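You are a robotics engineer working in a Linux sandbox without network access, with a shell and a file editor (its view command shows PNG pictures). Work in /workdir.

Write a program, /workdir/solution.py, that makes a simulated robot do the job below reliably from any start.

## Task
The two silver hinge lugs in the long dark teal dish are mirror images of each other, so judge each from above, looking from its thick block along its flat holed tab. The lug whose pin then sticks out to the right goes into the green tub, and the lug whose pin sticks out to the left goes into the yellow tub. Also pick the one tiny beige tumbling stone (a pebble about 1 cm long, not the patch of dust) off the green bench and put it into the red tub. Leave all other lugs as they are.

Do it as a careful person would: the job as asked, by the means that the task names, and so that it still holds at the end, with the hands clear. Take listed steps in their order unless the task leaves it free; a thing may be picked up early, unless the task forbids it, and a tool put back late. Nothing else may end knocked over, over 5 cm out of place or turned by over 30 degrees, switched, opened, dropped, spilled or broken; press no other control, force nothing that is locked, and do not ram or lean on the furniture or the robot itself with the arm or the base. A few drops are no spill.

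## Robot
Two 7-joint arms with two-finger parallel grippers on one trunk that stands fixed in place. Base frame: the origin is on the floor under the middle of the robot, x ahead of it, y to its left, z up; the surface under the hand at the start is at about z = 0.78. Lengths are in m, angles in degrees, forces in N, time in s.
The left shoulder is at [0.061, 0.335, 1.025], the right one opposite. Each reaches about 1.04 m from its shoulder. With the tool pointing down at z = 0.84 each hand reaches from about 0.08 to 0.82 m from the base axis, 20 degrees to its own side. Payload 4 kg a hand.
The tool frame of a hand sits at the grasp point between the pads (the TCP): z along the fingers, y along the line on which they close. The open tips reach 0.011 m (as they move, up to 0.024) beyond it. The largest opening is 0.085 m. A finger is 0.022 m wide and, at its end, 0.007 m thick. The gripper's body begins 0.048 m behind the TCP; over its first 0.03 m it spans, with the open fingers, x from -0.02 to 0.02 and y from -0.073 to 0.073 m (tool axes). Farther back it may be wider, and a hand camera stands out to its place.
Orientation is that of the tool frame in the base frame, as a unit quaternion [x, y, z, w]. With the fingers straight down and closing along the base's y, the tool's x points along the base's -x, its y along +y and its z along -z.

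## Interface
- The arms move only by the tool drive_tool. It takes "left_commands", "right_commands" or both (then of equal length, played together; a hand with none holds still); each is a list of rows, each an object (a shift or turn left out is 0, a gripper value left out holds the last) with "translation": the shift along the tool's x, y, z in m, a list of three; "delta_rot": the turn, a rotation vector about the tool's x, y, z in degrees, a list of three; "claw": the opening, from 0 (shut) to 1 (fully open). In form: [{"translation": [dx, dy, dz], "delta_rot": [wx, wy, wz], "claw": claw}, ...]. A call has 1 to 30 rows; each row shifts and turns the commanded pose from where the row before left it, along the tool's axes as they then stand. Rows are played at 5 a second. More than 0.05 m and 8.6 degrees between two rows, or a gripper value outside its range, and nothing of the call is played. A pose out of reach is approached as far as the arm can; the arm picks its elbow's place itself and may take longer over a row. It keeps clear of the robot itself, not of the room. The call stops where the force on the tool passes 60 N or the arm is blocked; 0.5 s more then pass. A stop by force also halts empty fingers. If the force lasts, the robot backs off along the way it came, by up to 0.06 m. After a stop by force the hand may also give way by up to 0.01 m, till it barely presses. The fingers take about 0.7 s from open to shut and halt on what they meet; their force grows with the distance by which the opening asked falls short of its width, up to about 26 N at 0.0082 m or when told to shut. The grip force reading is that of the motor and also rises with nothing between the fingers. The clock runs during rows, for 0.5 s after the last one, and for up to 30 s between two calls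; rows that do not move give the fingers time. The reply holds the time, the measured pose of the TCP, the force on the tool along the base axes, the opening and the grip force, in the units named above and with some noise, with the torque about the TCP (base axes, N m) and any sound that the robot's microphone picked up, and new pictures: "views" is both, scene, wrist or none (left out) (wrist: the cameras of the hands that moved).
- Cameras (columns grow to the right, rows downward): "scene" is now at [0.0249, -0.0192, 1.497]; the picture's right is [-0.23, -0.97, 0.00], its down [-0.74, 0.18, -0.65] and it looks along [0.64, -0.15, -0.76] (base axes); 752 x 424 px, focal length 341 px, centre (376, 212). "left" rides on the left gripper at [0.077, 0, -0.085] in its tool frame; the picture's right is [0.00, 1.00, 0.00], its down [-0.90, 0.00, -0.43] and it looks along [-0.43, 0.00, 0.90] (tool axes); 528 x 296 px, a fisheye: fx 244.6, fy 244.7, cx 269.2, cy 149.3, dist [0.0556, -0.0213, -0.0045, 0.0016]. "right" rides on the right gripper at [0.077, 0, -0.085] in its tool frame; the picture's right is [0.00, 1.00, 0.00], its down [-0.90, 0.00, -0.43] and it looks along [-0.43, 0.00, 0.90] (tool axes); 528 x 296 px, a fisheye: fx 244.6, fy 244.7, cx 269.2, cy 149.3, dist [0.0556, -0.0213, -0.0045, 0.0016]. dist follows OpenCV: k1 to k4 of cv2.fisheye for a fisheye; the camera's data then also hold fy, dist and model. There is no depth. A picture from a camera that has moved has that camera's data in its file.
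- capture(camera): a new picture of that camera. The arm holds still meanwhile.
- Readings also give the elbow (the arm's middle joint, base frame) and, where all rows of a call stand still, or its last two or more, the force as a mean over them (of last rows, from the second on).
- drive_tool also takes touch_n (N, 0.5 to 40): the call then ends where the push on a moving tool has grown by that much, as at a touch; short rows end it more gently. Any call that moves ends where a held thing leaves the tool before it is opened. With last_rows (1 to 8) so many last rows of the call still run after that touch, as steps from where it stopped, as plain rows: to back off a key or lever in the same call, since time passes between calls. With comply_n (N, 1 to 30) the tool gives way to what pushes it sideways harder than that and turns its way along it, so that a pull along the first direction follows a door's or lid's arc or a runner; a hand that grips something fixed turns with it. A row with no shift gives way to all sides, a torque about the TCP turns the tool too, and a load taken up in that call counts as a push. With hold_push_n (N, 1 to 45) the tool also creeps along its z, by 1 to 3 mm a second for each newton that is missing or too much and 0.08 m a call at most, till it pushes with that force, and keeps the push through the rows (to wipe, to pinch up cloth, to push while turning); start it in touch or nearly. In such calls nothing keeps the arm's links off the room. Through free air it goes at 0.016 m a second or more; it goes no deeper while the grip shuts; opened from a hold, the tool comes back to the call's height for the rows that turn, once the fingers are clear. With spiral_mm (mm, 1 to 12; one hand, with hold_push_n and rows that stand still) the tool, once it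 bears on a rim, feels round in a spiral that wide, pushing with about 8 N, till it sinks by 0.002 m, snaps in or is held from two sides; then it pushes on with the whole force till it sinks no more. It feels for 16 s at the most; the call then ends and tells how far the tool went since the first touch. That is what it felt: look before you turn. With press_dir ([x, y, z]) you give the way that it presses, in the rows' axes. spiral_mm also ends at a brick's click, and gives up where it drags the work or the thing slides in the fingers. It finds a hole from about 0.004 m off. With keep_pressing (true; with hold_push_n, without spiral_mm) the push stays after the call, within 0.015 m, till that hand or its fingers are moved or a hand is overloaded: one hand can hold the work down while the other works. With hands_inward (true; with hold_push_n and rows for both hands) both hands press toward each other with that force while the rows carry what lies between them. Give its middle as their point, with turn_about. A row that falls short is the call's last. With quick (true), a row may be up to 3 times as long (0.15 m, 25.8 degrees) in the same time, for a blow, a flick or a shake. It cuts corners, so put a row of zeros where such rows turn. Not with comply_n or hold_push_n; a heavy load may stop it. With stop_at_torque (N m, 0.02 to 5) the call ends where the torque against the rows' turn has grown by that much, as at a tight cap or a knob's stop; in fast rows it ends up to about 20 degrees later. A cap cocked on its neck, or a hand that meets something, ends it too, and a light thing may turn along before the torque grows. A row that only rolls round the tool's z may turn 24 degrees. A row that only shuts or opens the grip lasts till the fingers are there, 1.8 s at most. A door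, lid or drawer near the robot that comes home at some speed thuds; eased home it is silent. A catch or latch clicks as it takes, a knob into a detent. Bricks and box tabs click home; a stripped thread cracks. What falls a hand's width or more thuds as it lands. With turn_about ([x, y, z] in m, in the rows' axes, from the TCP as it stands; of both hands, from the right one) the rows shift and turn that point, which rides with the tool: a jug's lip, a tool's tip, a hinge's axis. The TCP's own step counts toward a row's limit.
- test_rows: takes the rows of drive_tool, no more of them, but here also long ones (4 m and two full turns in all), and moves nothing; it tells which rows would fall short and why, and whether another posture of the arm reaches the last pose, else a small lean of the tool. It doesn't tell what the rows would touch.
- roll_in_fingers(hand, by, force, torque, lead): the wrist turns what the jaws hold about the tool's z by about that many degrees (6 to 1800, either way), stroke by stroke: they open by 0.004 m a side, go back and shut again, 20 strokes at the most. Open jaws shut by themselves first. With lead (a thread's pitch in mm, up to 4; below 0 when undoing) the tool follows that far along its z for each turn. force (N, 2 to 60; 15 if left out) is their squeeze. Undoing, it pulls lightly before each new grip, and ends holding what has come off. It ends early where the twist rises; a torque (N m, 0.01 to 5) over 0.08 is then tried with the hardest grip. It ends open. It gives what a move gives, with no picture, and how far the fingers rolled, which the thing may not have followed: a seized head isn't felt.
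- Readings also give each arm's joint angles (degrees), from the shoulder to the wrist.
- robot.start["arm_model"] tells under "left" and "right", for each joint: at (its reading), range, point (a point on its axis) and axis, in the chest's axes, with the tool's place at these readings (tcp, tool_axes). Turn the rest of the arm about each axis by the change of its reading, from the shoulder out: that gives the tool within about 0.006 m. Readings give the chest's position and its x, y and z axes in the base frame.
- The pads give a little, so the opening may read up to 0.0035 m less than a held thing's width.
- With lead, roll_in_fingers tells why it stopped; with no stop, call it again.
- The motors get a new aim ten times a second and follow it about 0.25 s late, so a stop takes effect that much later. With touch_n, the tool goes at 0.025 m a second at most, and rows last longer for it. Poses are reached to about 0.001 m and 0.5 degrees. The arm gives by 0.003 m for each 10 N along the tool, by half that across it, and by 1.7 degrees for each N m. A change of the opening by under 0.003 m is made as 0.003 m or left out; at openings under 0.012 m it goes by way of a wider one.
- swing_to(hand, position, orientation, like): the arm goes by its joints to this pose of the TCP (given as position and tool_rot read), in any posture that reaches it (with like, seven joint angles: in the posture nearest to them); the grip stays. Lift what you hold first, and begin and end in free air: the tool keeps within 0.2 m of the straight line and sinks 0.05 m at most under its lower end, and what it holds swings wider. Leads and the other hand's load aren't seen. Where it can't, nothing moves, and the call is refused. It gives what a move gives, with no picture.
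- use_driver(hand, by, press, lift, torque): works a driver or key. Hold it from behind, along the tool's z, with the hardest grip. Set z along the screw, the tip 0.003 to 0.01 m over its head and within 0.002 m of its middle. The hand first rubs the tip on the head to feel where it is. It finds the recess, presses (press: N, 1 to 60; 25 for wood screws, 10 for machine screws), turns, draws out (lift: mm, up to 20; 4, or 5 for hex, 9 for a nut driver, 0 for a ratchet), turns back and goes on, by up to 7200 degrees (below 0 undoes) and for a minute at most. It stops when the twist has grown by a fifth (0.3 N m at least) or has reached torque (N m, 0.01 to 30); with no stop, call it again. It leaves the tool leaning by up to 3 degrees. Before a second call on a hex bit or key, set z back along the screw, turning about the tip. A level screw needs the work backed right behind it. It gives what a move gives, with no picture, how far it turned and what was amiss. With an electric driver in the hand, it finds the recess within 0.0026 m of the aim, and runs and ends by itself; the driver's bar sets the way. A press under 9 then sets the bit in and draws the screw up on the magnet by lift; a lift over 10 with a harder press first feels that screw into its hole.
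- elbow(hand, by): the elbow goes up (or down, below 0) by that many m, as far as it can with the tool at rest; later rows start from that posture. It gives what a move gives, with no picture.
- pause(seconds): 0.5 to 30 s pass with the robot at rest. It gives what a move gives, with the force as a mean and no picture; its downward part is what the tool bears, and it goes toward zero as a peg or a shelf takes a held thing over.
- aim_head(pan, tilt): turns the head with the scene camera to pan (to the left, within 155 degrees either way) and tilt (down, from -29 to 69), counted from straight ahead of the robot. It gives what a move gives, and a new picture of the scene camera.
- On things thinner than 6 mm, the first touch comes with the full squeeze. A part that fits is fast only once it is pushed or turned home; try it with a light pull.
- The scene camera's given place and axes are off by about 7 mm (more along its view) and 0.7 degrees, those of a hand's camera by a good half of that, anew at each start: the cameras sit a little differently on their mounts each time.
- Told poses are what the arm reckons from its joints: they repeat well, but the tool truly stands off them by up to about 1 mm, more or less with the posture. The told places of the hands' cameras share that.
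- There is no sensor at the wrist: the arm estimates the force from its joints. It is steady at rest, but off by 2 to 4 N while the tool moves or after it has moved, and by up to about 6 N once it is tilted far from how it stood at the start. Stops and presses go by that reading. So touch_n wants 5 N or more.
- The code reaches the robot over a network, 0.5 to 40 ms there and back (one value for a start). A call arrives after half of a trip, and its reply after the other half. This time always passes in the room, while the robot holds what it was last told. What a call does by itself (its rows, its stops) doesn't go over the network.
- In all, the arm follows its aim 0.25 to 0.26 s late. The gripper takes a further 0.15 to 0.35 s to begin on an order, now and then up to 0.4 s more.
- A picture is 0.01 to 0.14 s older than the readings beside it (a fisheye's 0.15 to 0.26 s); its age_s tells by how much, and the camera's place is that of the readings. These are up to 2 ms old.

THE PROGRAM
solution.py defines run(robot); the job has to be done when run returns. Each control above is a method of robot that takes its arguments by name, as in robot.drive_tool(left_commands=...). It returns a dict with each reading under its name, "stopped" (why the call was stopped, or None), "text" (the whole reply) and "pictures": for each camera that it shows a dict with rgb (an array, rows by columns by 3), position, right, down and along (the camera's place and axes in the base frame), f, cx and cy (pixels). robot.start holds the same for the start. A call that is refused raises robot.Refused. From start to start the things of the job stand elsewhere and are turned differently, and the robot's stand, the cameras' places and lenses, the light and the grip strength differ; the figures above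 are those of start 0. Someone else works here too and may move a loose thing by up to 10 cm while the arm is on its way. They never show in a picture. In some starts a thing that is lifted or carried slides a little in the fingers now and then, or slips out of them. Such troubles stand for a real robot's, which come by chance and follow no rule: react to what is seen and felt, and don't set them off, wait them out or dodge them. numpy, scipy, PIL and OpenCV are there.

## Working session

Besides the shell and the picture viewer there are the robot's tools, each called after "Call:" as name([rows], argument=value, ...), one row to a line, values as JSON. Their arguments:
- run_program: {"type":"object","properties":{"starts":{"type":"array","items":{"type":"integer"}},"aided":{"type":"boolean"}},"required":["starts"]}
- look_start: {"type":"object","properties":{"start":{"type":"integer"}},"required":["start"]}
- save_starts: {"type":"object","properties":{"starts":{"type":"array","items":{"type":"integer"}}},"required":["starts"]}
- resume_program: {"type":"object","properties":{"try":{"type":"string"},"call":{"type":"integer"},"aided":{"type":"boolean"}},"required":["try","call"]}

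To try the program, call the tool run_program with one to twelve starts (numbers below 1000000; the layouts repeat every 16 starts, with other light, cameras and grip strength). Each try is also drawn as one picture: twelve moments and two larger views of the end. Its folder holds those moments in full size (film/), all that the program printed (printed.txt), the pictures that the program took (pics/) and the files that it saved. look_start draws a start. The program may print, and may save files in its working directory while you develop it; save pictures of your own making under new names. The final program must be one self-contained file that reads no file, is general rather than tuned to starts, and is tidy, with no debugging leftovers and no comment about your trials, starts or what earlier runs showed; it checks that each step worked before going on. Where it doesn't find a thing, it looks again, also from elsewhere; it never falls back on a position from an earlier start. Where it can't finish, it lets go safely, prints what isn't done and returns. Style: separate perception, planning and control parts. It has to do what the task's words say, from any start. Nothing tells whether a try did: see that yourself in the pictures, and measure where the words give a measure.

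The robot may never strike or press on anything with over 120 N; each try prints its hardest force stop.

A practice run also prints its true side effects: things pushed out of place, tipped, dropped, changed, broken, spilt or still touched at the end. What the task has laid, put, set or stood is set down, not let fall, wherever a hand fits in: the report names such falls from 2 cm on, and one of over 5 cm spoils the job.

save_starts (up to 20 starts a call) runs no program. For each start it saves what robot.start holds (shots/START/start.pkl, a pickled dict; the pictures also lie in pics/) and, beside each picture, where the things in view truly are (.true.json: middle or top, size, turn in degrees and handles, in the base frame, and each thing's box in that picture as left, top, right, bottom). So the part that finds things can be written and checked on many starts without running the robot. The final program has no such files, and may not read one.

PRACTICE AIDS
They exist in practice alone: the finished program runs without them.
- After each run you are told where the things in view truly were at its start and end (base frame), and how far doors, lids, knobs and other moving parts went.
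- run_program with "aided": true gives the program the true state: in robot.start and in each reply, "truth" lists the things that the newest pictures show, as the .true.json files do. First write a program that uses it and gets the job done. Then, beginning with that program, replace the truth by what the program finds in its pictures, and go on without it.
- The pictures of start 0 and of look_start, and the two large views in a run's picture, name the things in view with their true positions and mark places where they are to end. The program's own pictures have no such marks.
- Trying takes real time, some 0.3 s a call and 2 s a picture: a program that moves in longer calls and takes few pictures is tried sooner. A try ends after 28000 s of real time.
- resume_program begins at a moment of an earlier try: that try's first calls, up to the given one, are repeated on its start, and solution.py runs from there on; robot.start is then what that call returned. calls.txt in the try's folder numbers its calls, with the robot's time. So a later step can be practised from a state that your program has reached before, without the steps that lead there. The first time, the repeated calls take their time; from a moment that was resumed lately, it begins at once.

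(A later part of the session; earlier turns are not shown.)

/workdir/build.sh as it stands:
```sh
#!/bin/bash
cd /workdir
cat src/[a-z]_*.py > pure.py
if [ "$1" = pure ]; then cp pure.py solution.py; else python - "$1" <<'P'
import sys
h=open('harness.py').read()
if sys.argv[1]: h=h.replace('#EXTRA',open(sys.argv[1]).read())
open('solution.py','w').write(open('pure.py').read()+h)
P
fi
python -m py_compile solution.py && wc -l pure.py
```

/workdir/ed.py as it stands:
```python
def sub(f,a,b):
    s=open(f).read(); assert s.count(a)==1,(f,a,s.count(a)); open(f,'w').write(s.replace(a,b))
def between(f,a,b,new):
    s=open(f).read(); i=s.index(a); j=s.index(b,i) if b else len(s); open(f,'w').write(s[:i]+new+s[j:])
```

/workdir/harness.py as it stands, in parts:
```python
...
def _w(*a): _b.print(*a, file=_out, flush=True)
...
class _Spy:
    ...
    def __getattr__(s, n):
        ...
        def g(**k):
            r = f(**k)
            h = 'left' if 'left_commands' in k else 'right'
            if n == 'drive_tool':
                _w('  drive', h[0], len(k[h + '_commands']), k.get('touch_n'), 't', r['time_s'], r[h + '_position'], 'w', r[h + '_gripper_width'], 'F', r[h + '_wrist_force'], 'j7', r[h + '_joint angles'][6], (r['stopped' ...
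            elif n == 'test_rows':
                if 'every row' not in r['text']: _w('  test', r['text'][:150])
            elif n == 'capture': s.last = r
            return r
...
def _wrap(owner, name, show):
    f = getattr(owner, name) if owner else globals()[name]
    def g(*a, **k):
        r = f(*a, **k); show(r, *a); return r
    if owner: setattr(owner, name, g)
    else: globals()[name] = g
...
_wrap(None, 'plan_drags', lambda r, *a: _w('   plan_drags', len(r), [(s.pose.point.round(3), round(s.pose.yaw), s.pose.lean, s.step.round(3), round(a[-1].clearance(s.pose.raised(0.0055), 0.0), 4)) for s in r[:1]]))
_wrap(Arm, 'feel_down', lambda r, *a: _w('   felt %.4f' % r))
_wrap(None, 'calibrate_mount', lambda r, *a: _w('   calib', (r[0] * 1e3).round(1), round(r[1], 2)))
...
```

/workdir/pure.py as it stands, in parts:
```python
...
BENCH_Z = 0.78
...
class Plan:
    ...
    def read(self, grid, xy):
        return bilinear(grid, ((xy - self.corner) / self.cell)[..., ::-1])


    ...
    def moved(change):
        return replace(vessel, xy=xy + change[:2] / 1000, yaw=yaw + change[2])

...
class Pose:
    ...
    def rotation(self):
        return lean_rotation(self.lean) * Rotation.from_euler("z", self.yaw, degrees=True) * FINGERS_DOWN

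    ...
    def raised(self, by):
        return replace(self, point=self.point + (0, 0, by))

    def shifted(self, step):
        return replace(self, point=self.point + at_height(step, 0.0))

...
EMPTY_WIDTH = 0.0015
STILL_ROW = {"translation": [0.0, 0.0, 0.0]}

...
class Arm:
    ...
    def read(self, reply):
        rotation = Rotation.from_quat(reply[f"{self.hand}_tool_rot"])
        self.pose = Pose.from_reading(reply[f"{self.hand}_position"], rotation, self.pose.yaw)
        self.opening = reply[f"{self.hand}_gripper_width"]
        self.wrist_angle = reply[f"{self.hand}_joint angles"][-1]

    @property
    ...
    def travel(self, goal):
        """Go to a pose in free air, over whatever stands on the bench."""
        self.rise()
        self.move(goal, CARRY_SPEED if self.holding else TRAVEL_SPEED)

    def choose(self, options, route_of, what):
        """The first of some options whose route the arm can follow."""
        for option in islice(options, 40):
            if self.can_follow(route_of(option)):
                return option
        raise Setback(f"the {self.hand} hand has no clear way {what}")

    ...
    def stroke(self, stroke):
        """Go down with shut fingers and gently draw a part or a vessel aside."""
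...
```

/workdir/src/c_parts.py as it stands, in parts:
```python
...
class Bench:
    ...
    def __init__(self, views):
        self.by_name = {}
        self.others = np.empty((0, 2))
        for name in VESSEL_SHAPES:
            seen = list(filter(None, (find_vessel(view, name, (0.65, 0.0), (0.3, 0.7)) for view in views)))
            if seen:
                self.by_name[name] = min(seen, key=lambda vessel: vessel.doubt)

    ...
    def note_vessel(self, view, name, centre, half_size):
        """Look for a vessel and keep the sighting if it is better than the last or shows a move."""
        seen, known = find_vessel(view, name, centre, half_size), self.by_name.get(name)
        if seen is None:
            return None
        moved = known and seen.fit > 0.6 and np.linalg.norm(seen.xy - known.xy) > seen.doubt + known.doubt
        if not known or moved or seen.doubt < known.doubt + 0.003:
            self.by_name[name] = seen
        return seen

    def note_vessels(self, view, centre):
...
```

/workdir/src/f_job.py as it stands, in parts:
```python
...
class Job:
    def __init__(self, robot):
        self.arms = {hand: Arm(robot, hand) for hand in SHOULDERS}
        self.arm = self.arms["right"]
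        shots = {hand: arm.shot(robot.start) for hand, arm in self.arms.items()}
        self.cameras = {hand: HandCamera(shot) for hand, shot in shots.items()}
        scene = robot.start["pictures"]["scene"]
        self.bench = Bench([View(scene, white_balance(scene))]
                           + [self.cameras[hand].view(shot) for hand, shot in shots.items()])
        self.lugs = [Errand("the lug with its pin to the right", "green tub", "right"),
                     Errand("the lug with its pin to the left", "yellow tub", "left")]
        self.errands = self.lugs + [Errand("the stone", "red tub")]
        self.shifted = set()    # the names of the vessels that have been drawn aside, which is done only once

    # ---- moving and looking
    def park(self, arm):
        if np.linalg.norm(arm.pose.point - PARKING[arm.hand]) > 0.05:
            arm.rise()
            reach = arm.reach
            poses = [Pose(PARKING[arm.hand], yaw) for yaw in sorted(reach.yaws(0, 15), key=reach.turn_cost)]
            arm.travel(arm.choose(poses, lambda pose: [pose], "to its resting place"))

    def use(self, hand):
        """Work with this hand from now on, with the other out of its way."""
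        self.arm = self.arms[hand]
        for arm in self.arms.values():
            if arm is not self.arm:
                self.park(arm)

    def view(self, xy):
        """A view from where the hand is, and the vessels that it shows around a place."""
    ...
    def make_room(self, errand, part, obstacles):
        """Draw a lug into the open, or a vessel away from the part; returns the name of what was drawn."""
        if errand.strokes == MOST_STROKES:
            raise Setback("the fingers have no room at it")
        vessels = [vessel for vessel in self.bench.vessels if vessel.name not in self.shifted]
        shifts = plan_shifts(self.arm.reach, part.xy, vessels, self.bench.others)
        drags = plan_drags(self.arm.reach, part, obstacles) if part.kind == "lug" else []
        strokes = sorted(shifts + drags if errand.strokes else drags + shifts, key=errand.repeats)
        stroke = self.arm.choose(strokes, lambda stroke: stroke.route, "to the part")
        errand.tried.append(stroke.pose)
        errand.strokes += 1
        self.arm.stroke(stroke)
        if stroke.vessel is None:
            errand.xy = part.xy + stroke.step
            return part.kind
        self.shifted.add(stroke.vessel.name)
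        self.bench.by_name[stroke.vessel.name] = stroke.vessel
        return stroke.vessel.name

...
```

```bash
cd /workdir && python - <<'P'
from ed import *
c='src/c_parts.py'
sub(c,'''        self.others = np.empty((0, 2))
        for name''','''        self.moved = set()      # the names of the vessels that no longer stand where they were first seen
        self.others = np.empty((0, 2))
        for name''')
sub(c,'''        moved = known and seen.fit > 0.6 and np.linalg.norm(seen.xy - known.xy) > seen.doubt + known.doubt
        if not known or moved or seen.doubt < known.doubt + 0.003:
            self.by_name[name] = seen
        return seen
''','''        if known and seen.fit > 0.6 and np.linalg.norm(seen.xy - known.xy) > seen.doubt + known.doubt:
            self.note_move(seen)
        elif not known or seen.doubt < known.doubt + 0.003:
            self.by_name[name] = seen
        return seen

    def note_move(self, vessel):
        self.by_name[vessel.name] = vessel
        self.moved.add(vessel.name)
''')
f='src/f_job.py'
sub(f,'''        self.shifted = set()    # the names of the vessels that have been drawn aside, which is done only once
''','')
sub(f,'''        """Draw a lug into the open, or a vessel away from the part; returns the name of what was drawn."""''',
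'''        """Draw a lug into the open, or a vessel that is still in its place away; returns what was drawn."""''')
sub(f,'vessel.name not in self.shifted]','vessel.name not in self.bench.moved]')
sub(f,'''        self.shifted.add(stroke.vessel.name)
        self.bench.by_name[stroke.vessel.name] = stroke.vessel
''','''        self.bench.note_move(stroke.vessel)
''')
sub(f,'''            if arm is not self.arm:
                self.park(arm)
''','''            if arm is not self.arm:
                self.park(arm)
        self.arm.face_bench()
''')
e='src/e_control.py'
sub(e,'''STILL_ROW = ''','''EASY_POSTURE = [0, 20, -40, 80, 10, 90, 145]    # joint angles with the shoulder forward and the elbow up
SWING_Z = BENCH_Z + 0.3
STILL_ROW = ''')
sub(e,'''        self.wrist_angle = reply[f"{self.hand}_joint angles"][-1]
''','''        self.shoulder_angle, *_, self.wrist_angle = reply[f"{self.hand}_joint angles"]
''')
sub(e,'''    def choose(self, options''','''    def face_bench(self):
        """Swing a shoulder that is turned backward to the front, where its range covers the bench."""
        if abs(self.shoulder_angle) > 90:
            self.travel(self.pose.raised(max(0.0, SWING_Z - self.pose.point[2])))
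            with suppress(self.robot.Refused):
                self.read(self.robot.swing_to(hand=self.hand, position=self.pose.point.tolist(),
                                              orientation=self.pose.rotation.as_quat().tolist(), like=EASY_POSTURE))

    def choose(self, options''')
h='harness.py'
sub(h,"'j7', r[h + '_joint angles'][6],","'j7', r[h + '_joint angles'][6], 'j1', r[h + '_joint angles'][0],")
sub(h,"            elif n == 'capture'","            elif n == 'swing_to': _w('SWING', r['text'][:900].replace('\\n', ' '))\n            elif n == 'capture'")
sub(h,"_wrap(Arm, 'feel_down'","_wrap(Bench, 'note_move', lambda r, b, v: _w('   MOVED', v.name, v.xy.round(3)))\n_wrap(Arm, 'feel_down'")
P
./build.sh; awk 'length>120' pure.py
```

```text
1447 pure.py
```

Call:
run_program(starts=[228,112,150,159,100,145], aided=true)

```text
start 228: the program ran to its end; ended at 144 s after 110 calls; force stops 0; side effects: none; picture: runs/030_start228/film.png
truly, at the start (base frame, m): hinge lug middle [0.555, -0.27, 0.792], turned -90.0 degrees; good tub middle [0.72, -0.13, 0.807], turned -90.0 degrees; mirrored hinge lug middle [0.565, -0.33, 0.792], turned -90.0 degrees; mirror tub middle [0.701, -0.301, 0.807], turned -3.0 degrees; scrap tub middle [0.525, 0.17, 0.807], turned -90.0 degrees; hinge lug middle [0.64, 0.037, 0.808], turned 80.0 degrees; hinge lug middle [0.625, 0.098, 0.798], turned -35.0 degrees; hinge lug middle [0.629, 0.08, 0.793], turned -19.0 degrees; hinge lug middle [0.639, 0.068, 0.8], turned 131.0 degrees; hinge lug middle [0.638, 0.011, 0.808], turned 158.0 degrees; hinge lug middle [0.626, 0.11, 0.788], turned -56.0 degrees; hinge lug middle [0.63, 0.026, 0.781], turned 114.0 degrees; hinge lug middle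 [0.657, 0.082, 0.808], turned 140.0 degrees; hinge lug middle [0.636, 0.068, 0.79], turned -140.0 degrees; hinge lug middle [0.662, 0.045, 0.803], turned 97.0 degrees; hinge lug middle [0.644, 0.014, 0.802], turned 34.0 degrees
truly, at the end (base frame, m): hinge lug middle [0.711, -0.14, 0.792], turned -90.0 degrees; good tub middle [0.72, -0.13, 0.807], turned -90.0 degrees; mirrored hinge lug middle [0.694, -0.304, 0.792], turned -166.0 degrees; mirror tub middle [0.701, -0.301, 0.807], turned -3.0 degrees; tumbling stone middle [0.521, 0.168, 0.787], turned -53.0 degrees; scrap tub middle [0.525, 0.17, 0.807], turned -90.0 degrees; hinge lug middle [0.553, 0.391, 0.799], turned -160.0 degrees; hinge lug middle [0.53, 0.388, 0.788], turned 67.0 degrees; hinge lug middle [0.541, 0.421, 0.794], turned 119.0 degrees; hinge lug middle [0.534, 0.397, 0.792], turned -84.0 degrees; hinge lug middle [0.524, 0.468, 0.788], turned -108.0 degrees; hinge lug middle [0.567, 0.407, 0.807], turned 88.0 degrees; hinge lug middle [0.538, 0.383, 0.794], turned 135.0 degrees; hinge lug middle [0.549, 0.448, 0.79], turned 70.0 degrees; hinge lug middle [0.556, 0.413, 0.788], turned 98.0 degrees; hinge lug middle [0.549, 0.477, 0.79], turned 64.0 degrees
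Done: set the lug with its pin to the right down in the green tub
Done: set the lug with its pin to the left down in the yellow tub
Done: set the stone down in the red tub

start 112: the program ran to its end; ended at 147 s after 109 calls; force stops 0; side effects: none; picture: runs/030_start112/film.png
truly, at the start (base frame, m): hinge lug middle [0.605, -0.32, 0.792], turned -90.0 degrees; good tub middle [0.77, -0.18, 0.807], turned -90.0 degrees; mirrored hinge lug middle [0.615, -0.38, 0.792], turned -90.0 degrees; mirror tub middle [0.766, -0.371, 0.807], turned -25.0 degrees; scrap tub middle [0.575, 0.12, 0.807], turned -90.0 degrees; hinge lug middle [0.675, 0.048, 0.798], turned -35.0 degrees; dark teal weighing dish middle [0.61, -0.34, 0.802], turned -90.0 degrees; hinge lug middle [0.676, 0.06, 0.788], turned -56.0 degrees; hinge lug middle [0.679, 0.03, 0.793], turned -19.0 degrees; hinge lug middle [0.689, 0.083, 0.794], turned -132.0 degrees; pinless hinge lug middle [0.69, 0.048, 0.793], turned 93.0 degrees; hinge lug middle [0.689, 0.018, 0.8], turned 131.0 degrees; hinge lug middle [0.701, 0.06, 0.796], turned 23.0 degrees; hinge lug middle [0.603, 0.341, 0.799], turned -160.0 degrees; hinge lug middle [0.58, 0.338, 0.788], turned 67.0 degrees; hinge lug middle [0.69, -0.013, 0.808], turned 80.0 degrees
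truly, at the end (base frame, m): hinge lug middle [0.761, -0.189, 0.792], turned -92.0 degrees; good tub middle [0.77, -0.18, 0.807], turned -90.0 degrees; mirrored hinge lug middle [0.772, -0.366, 0.792], turned 163.0 degrees; mirror tub middle [0.766, -0.371, 0.807], turned -25.0 degrees; tumbling stone middle [0.571, 0.118, 0.787], turned 175.0 degrees; scrap tub middle [0.575, 0.12, 0.807], turned -90.0 degrees; hinge lug middle [0.574, 0.418, 0.788], turned -108.0 degrees; hinge lug middle [0.591, 0.371, 0.794], turned 119.0 degrees; hinge lug middle [0.603, 0.341, 0.799], turned -160.0 degrees; hinge lug middle [0.58, 0.338, 0.788], turned 67.0 degrees; hinge lug middle [0.584, 0.347, 0.792], turned -84.0 degrees; hinge lug middle [0.599, 0.427, 0.79], turned 64.0 degrees; hinge lug middle [0.599, 0.398, 0.79], turned 70.0 degrees; hinge lug middle [0.617, 0.357, 0.807], turned 88.0 degrees; dark teal weighing dish middle [0.61, -0.34, 0.802], turned -90.0 degrees; hinge lug middle [0.588, 0.333, 0.794], turned 135.0 degrees
truly, parts that move: count key slides from 0 (shut) to 5 (open) mm: -0 at the start, -0 to -0 on the way, -0 at the end
Done: set the lug with its pin to the right down in the green tub
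Done: set the lug with its pin to the left down in the yellow tub
Done: set the stone down in the red tub

start 150: the program ran to its end; ended at 145 s after 114 calls; force stops 0; side effects: none; picture: runs/030_start150/film.png
truly, at the start (base frame, m): hinge lug middle [0.605, -0.27, 0.792], turned -90.0 degrees; good tub middle [0.77, -0.13, 0.807], turned -90.0 degrees; mirrored hinge lug middle [0.615, -0.33, 0.792], turned -90.0 degrees; mirror tub middle [0.766, -0.336, 0.807], turned -66.0 degrees; scrap tub middle [0.575, 0.17, 0.807], turned -90.0 degrees; dark teal weighing dish middle [0.61, -0.29, 0.802], turned -90.0 degrees; hinge lug middle [0.603, 0.391, 0.799], turned -160.0 degrees; hinge lug middle [0.58, 0.388, 0.788], turned 67.0 degrees; hinge lug middle [0.675, 0.098, 0.798], turned -35.0 degrees
truly, at the end (base frame, m): good tub middle [0.77, -0.13, 0.807], turned -90.0 degrees; mirror tub middle [0.766, -0.336, 0.807], turned -66.0 degrees; tumbling stone middle [0.572, 0.169, 0.787], turned 26.0 degrees; scrap tub middle [0.575, 0.17, 0.807], turned -90.0 degrees; hinge lug middle [0.603, 0.391, 0.799], turned -160.0 degrees; hinge lug middle [0.58, 0.388, 0.788], turned 67.0 degrees; hinge lug middle [0.574, 0.468, 0.788], turned -108.0 degrees; hinge lug middle [0.584, 0.397, 0.792], turned -84.0 degrees; hinge lug middle [0.591, 0.421, 0.794], turned 119.0 degrees; hinge lug middle [0.588, 0.383, 0.794], turned 135.0 degrees; hinge lug middle [0.617, 0.407, 0.807], turned 88.0 degrees; hinge lug middle [0.599, 0.448, 0.79], turned 70.0 degrees; hinge lug middle [0.606, 0.413, 0.788], turned 98.0 degrees; hinge lug middle [0.599, 0.477, 0.79], turned 64.0 degrees; hinge lug middle [0.615, 0.378, 0.79],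 turned -74.0 degrees; hinge lug middle [0.627, 0.398, 0.793], turned 38.0 degrees
truly, parts that move: count key slides from 0 (shut) to 5 (open) mm: -0 at the start, -0 to -0 on the way, -0 at the end
Done: set the lug with its pin to the right down in the green tub
Done: set the lug with its pin to the left down in the yellow tub
Done: set the stone down in the red tub

start 159: the program ran to its end; ended at 187 s after 141 calls; force stops 0; side effects: none; picture: runs/030_start159/film.png
truly, at the start (base frame, m): hinge lug middle [0.605, -0.27, 0.792], turned -90.0 degrees; good tub middle [0.77, -0.13, 0.807], turned -90.0 degrees; mirrored hinge lug middle [0.615, -0.33, 0.792], turned -90.0 degrees; mirror tub middle [0.782, -0.413, 0.807], turned 140.0 degrees; scrap tub middle [0.575, 0.17, 0.807], turned -90.0 degrees; hinge lug middle [0.675, 0.098, 0.798], turned -35.0 degrees; hinge lug middle [0.679, 0.08, 0.793], turned -19.0 degrees; dark teal weighing dish middle [0.61, -0.29, 0.802], turned -90.0 degrees; hinge lug middle [0.69, 0.037, 0.808], turned 80.0 degrees; hinge lug middle [0.689, 0.068, 0.8], turned 131.0 degrees; hinge lug middle [0.689, 0.133, 0.794], turned -132.0 degrees; hinge lug middle [0.701, 0.11, 0.796], turned 23.0 degrees; hinge lug middle [0.707, 0.082, 0.808], turned 140.0 degrees; hinge lug middle [0.686, 0.068, 0.79], turned -140.0 degrees; hinge lug middle [0.713, 0.109, 0.793], turned 137.0 degrees; hinge lug middle [0.688, 0.011, 0.808], turned 158.0 degrees
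truly, at the end (base frame, m): good tub middle [0.77, -0.13, 0.807], turned -90.0 degrees; mirrored hinge lug middle [0.788, -0.409, 0.792], turned 150.0 degrees; mirror tub middle [0.782, -0.413, 0.807], turned 140.0 degrees; tumbling stone middle [0.577, 0.166, 0.788], turned 54.0 degrees; scrap tub middle [0.575, 0.17, 0.807], turned -90.0 degrees; hinge lug middle [0.603, 0.391, 0.799], turned -160.0 degrees; hinge lug middle [0.58, 0.388, 0.788], turned 67.0 degrees; hinge lug middle [0.584, 0.397, 0.792], turned -84.0 degrees; hinge lug middle [0.574, 0.468, 0.788], turned -108.0 degrees; hinge lug middle [0.591, 0.421, 0.794], turned 119.0 degrees; hinge lug middle [0.588, 0.383, 0.794], turned 135.0 degrees; hinge lug middle [0.617, 0.407, 0.807], turned 88.0 degrees; hinge lug middle [0.599, 0.448, 0.79], turned 70.0 degrees; hinge lug middle [0.606, 0.413, 0.788], turned 98.0 degrees; hinge lug middle [0.599, 0.477, 0.79], turned 64.0 degrees; hinge lug middle [0.615, 0.378, 0.79], turned -74.0 degrees
truly, parts that move: count key slides from 0 (shut) to 5 (open) mm: -0 at the start, -0 to -0 on the way, -0 at the end; reset key slides from 0 (shut) to 5 (open) mm: -0 at the start, -0 to -0 on the way, -0 at the end
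the lug with its pin to the left: it slipped out of the fingers
Done: set the lug with its pin to the right down in the green tub
Done: set the lug with its pin to the left down in the yellow tub
Done: set the stone down in the red tub

start 100: the program ran to its end; ended at 135 s after 108 calls; force stops 0; side effects: none; picture: runs/030_start100/film.png
truly, at the start (base frame, m): hinge lug middle [0.555, -0.27, 0.792], turned -90.0 degrees; good tub middle [0.72, -0.13, 0.807], turned -90.0 degrees; mirrored hinge lug middle [0.565, -0.33, 0.792], turned -90.0 degrees; mirror tub middle [0.701, -0.301, 0.807], turned -3.0 degrees; scrap tub middle [0.525, 0.17, 0.807], turned -90.0 degrees; dark teal weighing dish middle [0.56, -0.29, 0.802], turned -90.0 degrees; hinge lug middle [0.64, 0.037, 0.808], turned 80.0 degrees; hinge lug middle [0.638, 0.011, 0.808], turned 158.0 degrees; hinge lug middle [0.629, 0.08, 0.793], turned -19.0 degrees; hinge lug middle [0.639, 0.068, 0.8], turned 131.0 degrees; hinge lug middle [0.625, 0.098, 0.798], turned -35.0 degrees; hinge lug middle [0.644, 0.014, 0.802], turned 34.0 degrees; hinge lug middle [0.662, 0.045, 0.803], turned 97.0 degrees; hinge lug middle [0.63, 0.026, 0.781], turned 114.0 degrees; hinge lug middle [0.657, 0.082, 0.808], turned 140.0 degrees; hinge lug middle [0.626, 0.11, 0.788], turned -56.0 degrees
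truly, at the end (base frame, m): hinge lug middle [0.713, -0.141, 0.792], turned -75.0 degrees; good tub middle [0.72, -0.13, 0.807], turned -90.0 degrees; mirrored hinge lug middle [0.71, -0.303, 0.792], turned -17.0 degrees; mirror tub middle [0.701, -0.301, 0.807], turned -3.0 degrees; tumbling stone middle [0.52, 0.168, 0.787], turned 6.0 degrees; scrap tub middle [0.525, 0.17, 0.807], turned -90.0 degrees; hinge lug middle [0.553, 0.391, 0.799], turned -160.0 degrees; hinge lug middle [0.53, 0.388, 0.788], turned 67.0 degrees; hinge lug middle [0.541, 0.421, 0.794], turned 119.0 degrees; hinge lug middle [0.534, 0.397, 0.792], turned -84.0 degrees; hinge lug middle [0.524, 0.468, 0.788], turned -108.0 degrees; hinge lug middle [0.567, 0.407, 0.807], turned 88.0 degrees; hinge lug middle [0.538, 0.383, 0.794], turned 135.0 degrees; hinge lug middle [0.549, 0.448, 0.79], turned 70.0 degrees; hinge lug middle [0.556, 0.413, 0.788], turned 98.0 degrees; hinge lug middle [0.549, 0.477, 0.79], turned 64.0 degrees
Done: set the lug with its pin to the right down in the green tub
Done: set the lug with its pin to the left down in the yellow tub
Done: set the stone down in the red tub

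start 145: the program ran to its end; ended at 134 s after 105 calls; force stops 0; side effects: none; picture: runs/030_start145/film.png
truly, at the start (base frame, m): hinge lug middle [0.605, -0.27, 0.792], turned -90.0 degrees; good tub middle [0.77, -0.13, 0.807], turned -90.0 degrees; mirrored hinge lug middle [0.615, -0.33, 0.792], turned -90.0 degrees; mirror tub middle [0.79, -0.352, 0.807], turned 80.0 degrees; scrap tub middle [0.575, 0.17, 0.807], turned -90.0 degrees; dark teal weighing dish middle [0.61, -0.29, 0.802], turned -90.0 degrees; hinge lug middle [0.675, 0.098, 0.798], turned -35.0 degrees; hinge lug middle [0.679, 0.08, 0.793], turned -19.0 degrees; hinge lug middle [0.676, 0.11, 0.788], turned -56.0 degrees; hinge lug middle [0.69, 0.037, 0.808], turned 80.0 degrees; hinge lug middle [0.689, 0.068, 0.8], turned 131.0 degrees; hinge lug middle [0.689, 0.133, 0.794], turned -132.0 degrees; hinge lug middle [0.701, 0.11, 0.796], turned 23.0 degrees; hinge lug middle [0.707, 0.082, 0.808], turned 140.0 degrees; hinge lug middle [0.686, 0.068, 0.79], turned -140.0 degrees; hinge lug middle [0.713, 0.109, 0.793], turned 137.0 degrees
truly, at the end (base frame, m): good tub middle [0.77, -0.13, 0.807], turned -90.0 degrees; mirror tub middle [0.79, -0.352, 0.807], turned 80.0 degrees; tumbling stone middle [0.572, 0.168, 0.787], turned -62.0 degrees; scrap tub middle [0.575, 0.17, 0.807], turned -90.0 degrees; hinge lug middle [0.603, 0.391, 0.799], turned -160.0 degrees; hinge lug middle [0.58, 0.388, 0.788], turned 67.0 degrees; hinge lug middle [0.584, 0.397, 0.792], turned -84.0 degrees; hinge lug middle [0.574, 0.468, 0.788], turned -108.0 degrees; hinge lug middle [0.591, 0.422, 0.794], turned 119.0 degrees; hinge lug middle [0.588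, 0.383, 0.794], turned 135.0 degrees; hinge lug middle [0.617, 0.407, 0.807], turned 88.0 degrees; hinge lug middle [0.599, 0.448, 0.79], turned 70.0 degrees; hinge lug middle [0.606, 0.413, 0.788], turned 98.0 degrees; hinge lug middle [0.599, 0.477, 0.79], turned 64.0 degrees; hinge lug middle [0.615, 0.379, 0.79], turned -74.0 degrees; hinge lug middle [0.627, 0.398, 0.793], turned 38.0 degrees
truly, parts that move: count key slides from 0 (shut) to 5 (open) mm: -0 at the start, -0 to -0 on the way, -0 at the end; reset key slides from 0 (shut) to 5 (open) mm: -0 at the start, -0 to -0 on the way, -0 at the end
Done: set the lug with its pin to the right down in the green tub
Done: set the lug with its pin to the left down in the yellow tub
Done: set the stone down in the red tub
```

```bash
cd /workdir; for d in runs/030_*; do echo "$d tests:$(grep -c '^  test' $d/out.txt) moved:$(grep MOVED $d/out.txt | tr -s ' ' | tr '\n' ';') j1: $(grep 'drive r' $d/out.txt | sed 's/.*j1 \([-0-9.]*\).*/\1/' | sort -n | sed -n '1p;$p' | tr '\n' ' ') L $(grep 'drive l' $d/out.txt | sed 's/.*j1 \([-0-9.]*\).*/\1/' | sort -n | sed -n '1p;$p' | tr '\n' ' ')"; done; grep -h SWING runs/030_*/out.txt | cut -c1-520; grep -B6 -A14 'slipped' runs/030_start159/out.txt | cut -c1-170
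```

```text
runs/030_start100 tests:0 moved: j1: 21.1 45.8  L -65.7 -6.6 
runs/030_start112 tests:0 moved: MOVED yellow tub [ 0.767 -0.365]; j1: -27.7 115.9  L -67.2 1.4 
runs/030_start145 tests:0 moved: j1: 13.9 45.5  L -66.5 -5.1 
runs/030_start150 tests:0 moved: j1: -65.8 127.2  L -63.4 5.0 
runs/030_start159 tests:0 moved: MOVED dish [ 0.611 -0.326]; j1: -27.6 125.5  L -66.4 -5.3 
runs/030_start228 tests:0 moved: j1: -29.4 122.3  L -66.1 -5.9 
SWING time_s: 14.2 left_position: [0.4193, 0.4196, 1.0505] left_tool_rot: [0.001, 1.0, 0.0, 0.0] left_wrist_force: [-1.0, 0.8, 0.9] left_torque: [-0.07, -0.12, -0.03] left_gripper_width: 0.0851 left_gripper_force: 0.1 left_joint angles: [-62.4, 19.1, -64.6, 94.3, 17.6, 77.9, 175.3] left_elbow: [0.113, 0.4511, 1.4239] right_position: [0.4171, -0.3482, 1.1071] right_tool_rot: [-0.002, 1.0, -0.003, 0.001] right_wrist_force: [-1.2, 2.0, 0.3] right_torque: [-0.32, -0.07, -0.01] right_gripper_width: 0.0851 right_gripper_
SWING time_s: 13.1 left_position: [0.4191, 0.4202, 1.0505] left_tool_rot: [-0.129, 0.992, -0.002, -0.001] left_wrist_force: [-1.1, 0.2, 2.3] left_torque: [0.06, -0.16, 0.05] left_gripper_width: 0.0853 left_gripper_force: 0.1 left_joint angles: [-30.6, 10.1, -19.3, 95.2, 3.2, 75.3, 175.9] left_elbow: [0.1188, 0.372, 1.439] right_position: [0.3841, -0.2525, 1.1533] right_tool_rot: [0.0, 1.0, 0.001, 0.003] right_wrist_force: [-0.4, -0.1, -0.6] right_torque: [0.1, -0.03, -0.06] right_gripper_width: 0.0853 right_gripper
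SWING time_s: 13.5 left_position: [0.4198, 0.4199, 1.0503] left_tool_rot: [0.0, 1.0, 0.0, -0.001] left_wrist_force: [0.2, -0.8, 0.7] left_torque: [0.23, 0.0, -0.11] left_gripper_width: 0.0851 left_gripper_force: 0.2 left_joint angles: [-62.2, 19.2, -64.4, 94.2, 17.6, 77.9, 175.3] left_elbow: [0.114, 0.4519, 1.4238] right_position: [0.3832, -0.2545, 1.1539] right_tool_rot: [-0.002, 1.0, -0.002, 0.002] right_wrist_force: [-0.2, 1.0, 0.2] right_torque: [-0.01, -0.23, 0.0] right_gripper_width: 0.0851 right_gripper_forc
SWING time_s: 13.8 left_position: [0.4199, 0.42, 1.0502] left_tool_rot: [0.0, 1.0, 0.0, 0.0] left_wrist_force: [-0.7, 0.7, -0.3] left_torque: [-0.02, -0.19, 0.02] left_gripper_width: 0.0851 left_gripper_force: 0.0 left_joint angles: [-62.2, 19.1, -64.3, 94.2, 17.6, 77.9, 175.4] left_elbow: [0.1141, 0.451, 1.4241] right_position: [0.3797, -0.2601, 1.151] right_tool_rot: [0.003, 1.0, -0.002, -0.001] right_wrist_force: [1.7, -1.6, -1.6] right_torque: [0.38, 0.26, -0.08] right_gripper_width: 0.0851 right_gripper_force:
  drive r 21 None t 84.9 [0.7893, -0.411, 0.8843] w 0.0099 F [0.2, -0.7, -0.9] j7 61.8 j1 -10.3  
VIEW 10 [ 0.779 -0.412] yaw -120 lean 12 dis (0.603 -0.289) 97 f0.62 d28 | yel (0.783 -0.408) 140 f0.92 d5
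   plan_set_downs 83 best [ 0.7931 -0.4073  0.8118] yaw -120 [12. -1.]
  drive r 3 None t 86.4 [0.793, -0.4072, 0.8852] w 0.0099 F [0.1, 0.2, -0.8] j7 61.6 j1 -9.8  
  drive r 13 9 t 89.5 [0.7921, -0.4072, 0.8239] w 0.0099 F [-1.5, -1.9, -1.2] j7 60.9 j1 -10.0  
  drive r 20 5 t 92.2 [0.7936, -0.4077, 0.8221] w 0.0 F [-2.0, -1.6, 2.5] j7 61.2 j1 -9.9 stopped in row 11 (right hand): the held thing left the tool; the commanded 
PRINT the lug with its pin to the left: it slipped out of the fingers
  drive r 6 None t 93.9 [0.7925, -0.4076, 0.8834] w 0.0 F [-0.6, 0.1, 0.2] j7 61.9 j1 -9.6  
  drive r 3 None t 95.0 [0.7938, -0.408, 0.8846] w 0.0 F [-0.1, -0.3, 0.0] j7 62.0 j1 -9.6  
  drive r 14 None t 98.4 [0.7549, -0.42, 0.9909] w 0.0 F [-0.1, -0.1, -0.3] j7 132.8 j1 -17.4  
  drive r 1 None t 100.1 [0.7549, -0.4199, 0.9908] w 0.0221 F [-0.2, -0.1, -0.1] j7 132.8 j1 -17.4  
VIEW 11 [ 0.794 -0.408] yaw -45 lean 15 yel (0.779 -0.411) 140 f0.89 d5
   found lug (0.8027 -0.4075 0.784) yaw 150 28x21 s0.91 left
  drive r 5 None t 102.2 [0.7986, -0.423, 0.8843] w 0.0221 F [-1.9, -1.3, 0.9] j7 134.4 j1 -13.7  
VIEW 12 [ 0.803 -0.407] yaw -45 lean 12 yel (0.781 -0.412) 141 f0.88 d5
   found lug (0.8042 -0.4084 0.784) yaw 148 28x21 s0.93 left
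   plan_grasps 78 best [ 0.7934 -0.4073  0.8087] yaw -137 [15. 14.] open 0.042 cost 8.12 clear 0.010
  drive r 16 None t 107.0 [0.7691, -0.4243, 0.8852] w 0.0221 F [-0.6, -1.5, 0.7] j7 47.5 j1 -10.6  
   MOVED dish [ 0.611 -0.326]
VIEW 13 [ 0.804 -0.408] yaw -137 lean 9 dis (0.611 -0.326) 88 f0.71 d24 | yel (0.783 -0.409) 140 f0.93 d4
   found lug (0.8036 -0.4066 0.784) yaw 149 28x21 s0.95 left
```

View /workdir/runs/030_start150/film.png

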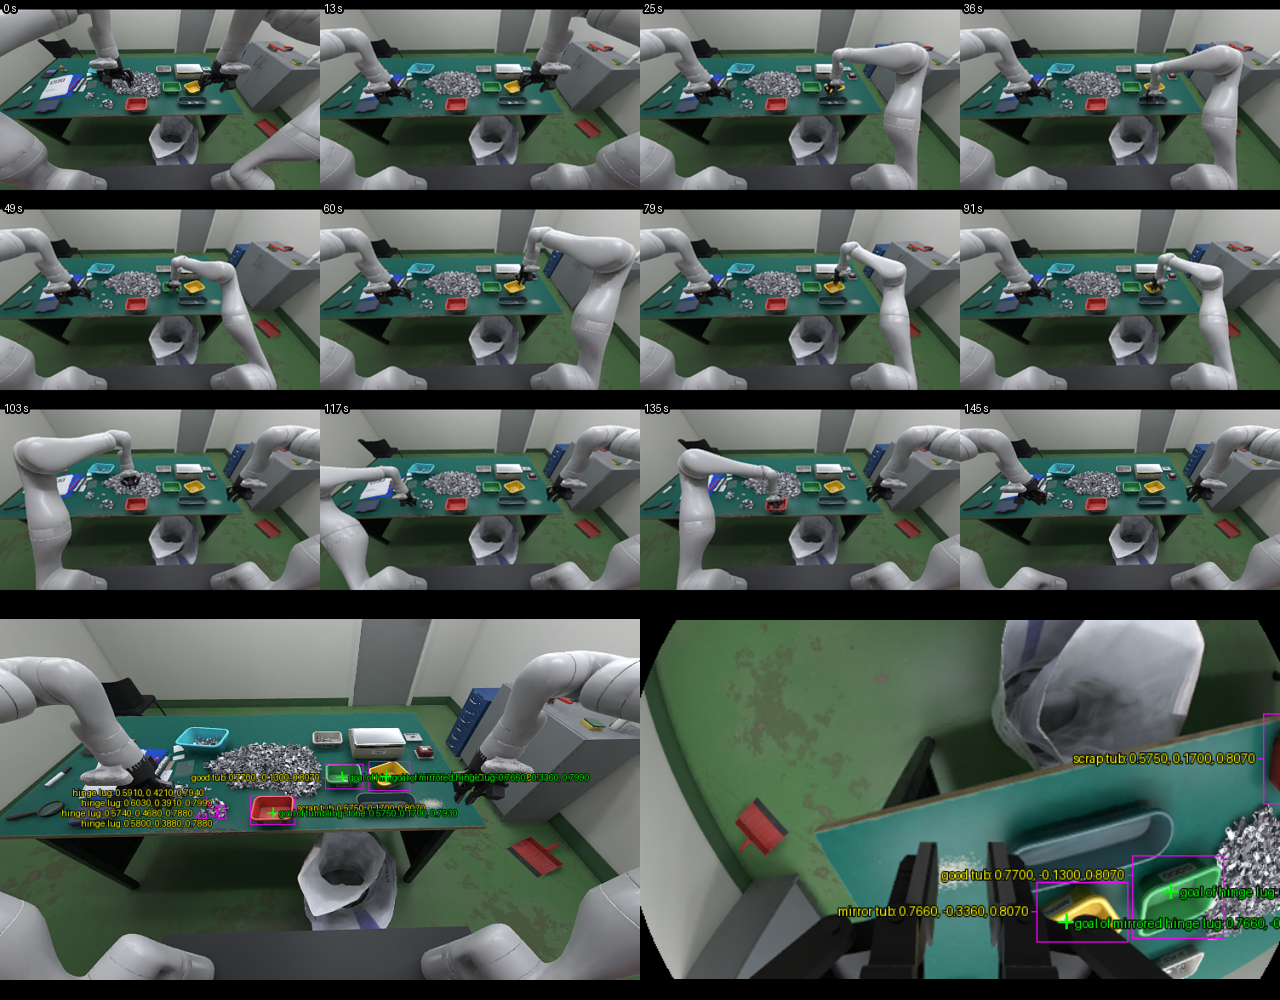

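```bash
cd /workdir && python - <<'P'
from ed import *
c='src/c_parts.py'
sub(c,'''        if known and seen.fit > 0.6 and np.linalg.norm(seen.xy - known.xy) > seen.doubt + known.doubt:
            self.note_move(seen)
        elif not known or seen.doubt < known.doubt + 0.003:
            self.by_name[name] = seen
''','''        step = np.linalg.norm(seen.xy - known.xy) if known and seen.fit > 0.6 else 0.0
        if known and step > max(0.04, seen.doubt + known.doubt):
            self.note_move(seen)
        elif not known or step > seen.doubt + known.doubt or seen.doubt < known.doubt + 0.003:
            self.by_name[name] = seen
''')
P
./build.sh
```

```text
1448 pure.py
```

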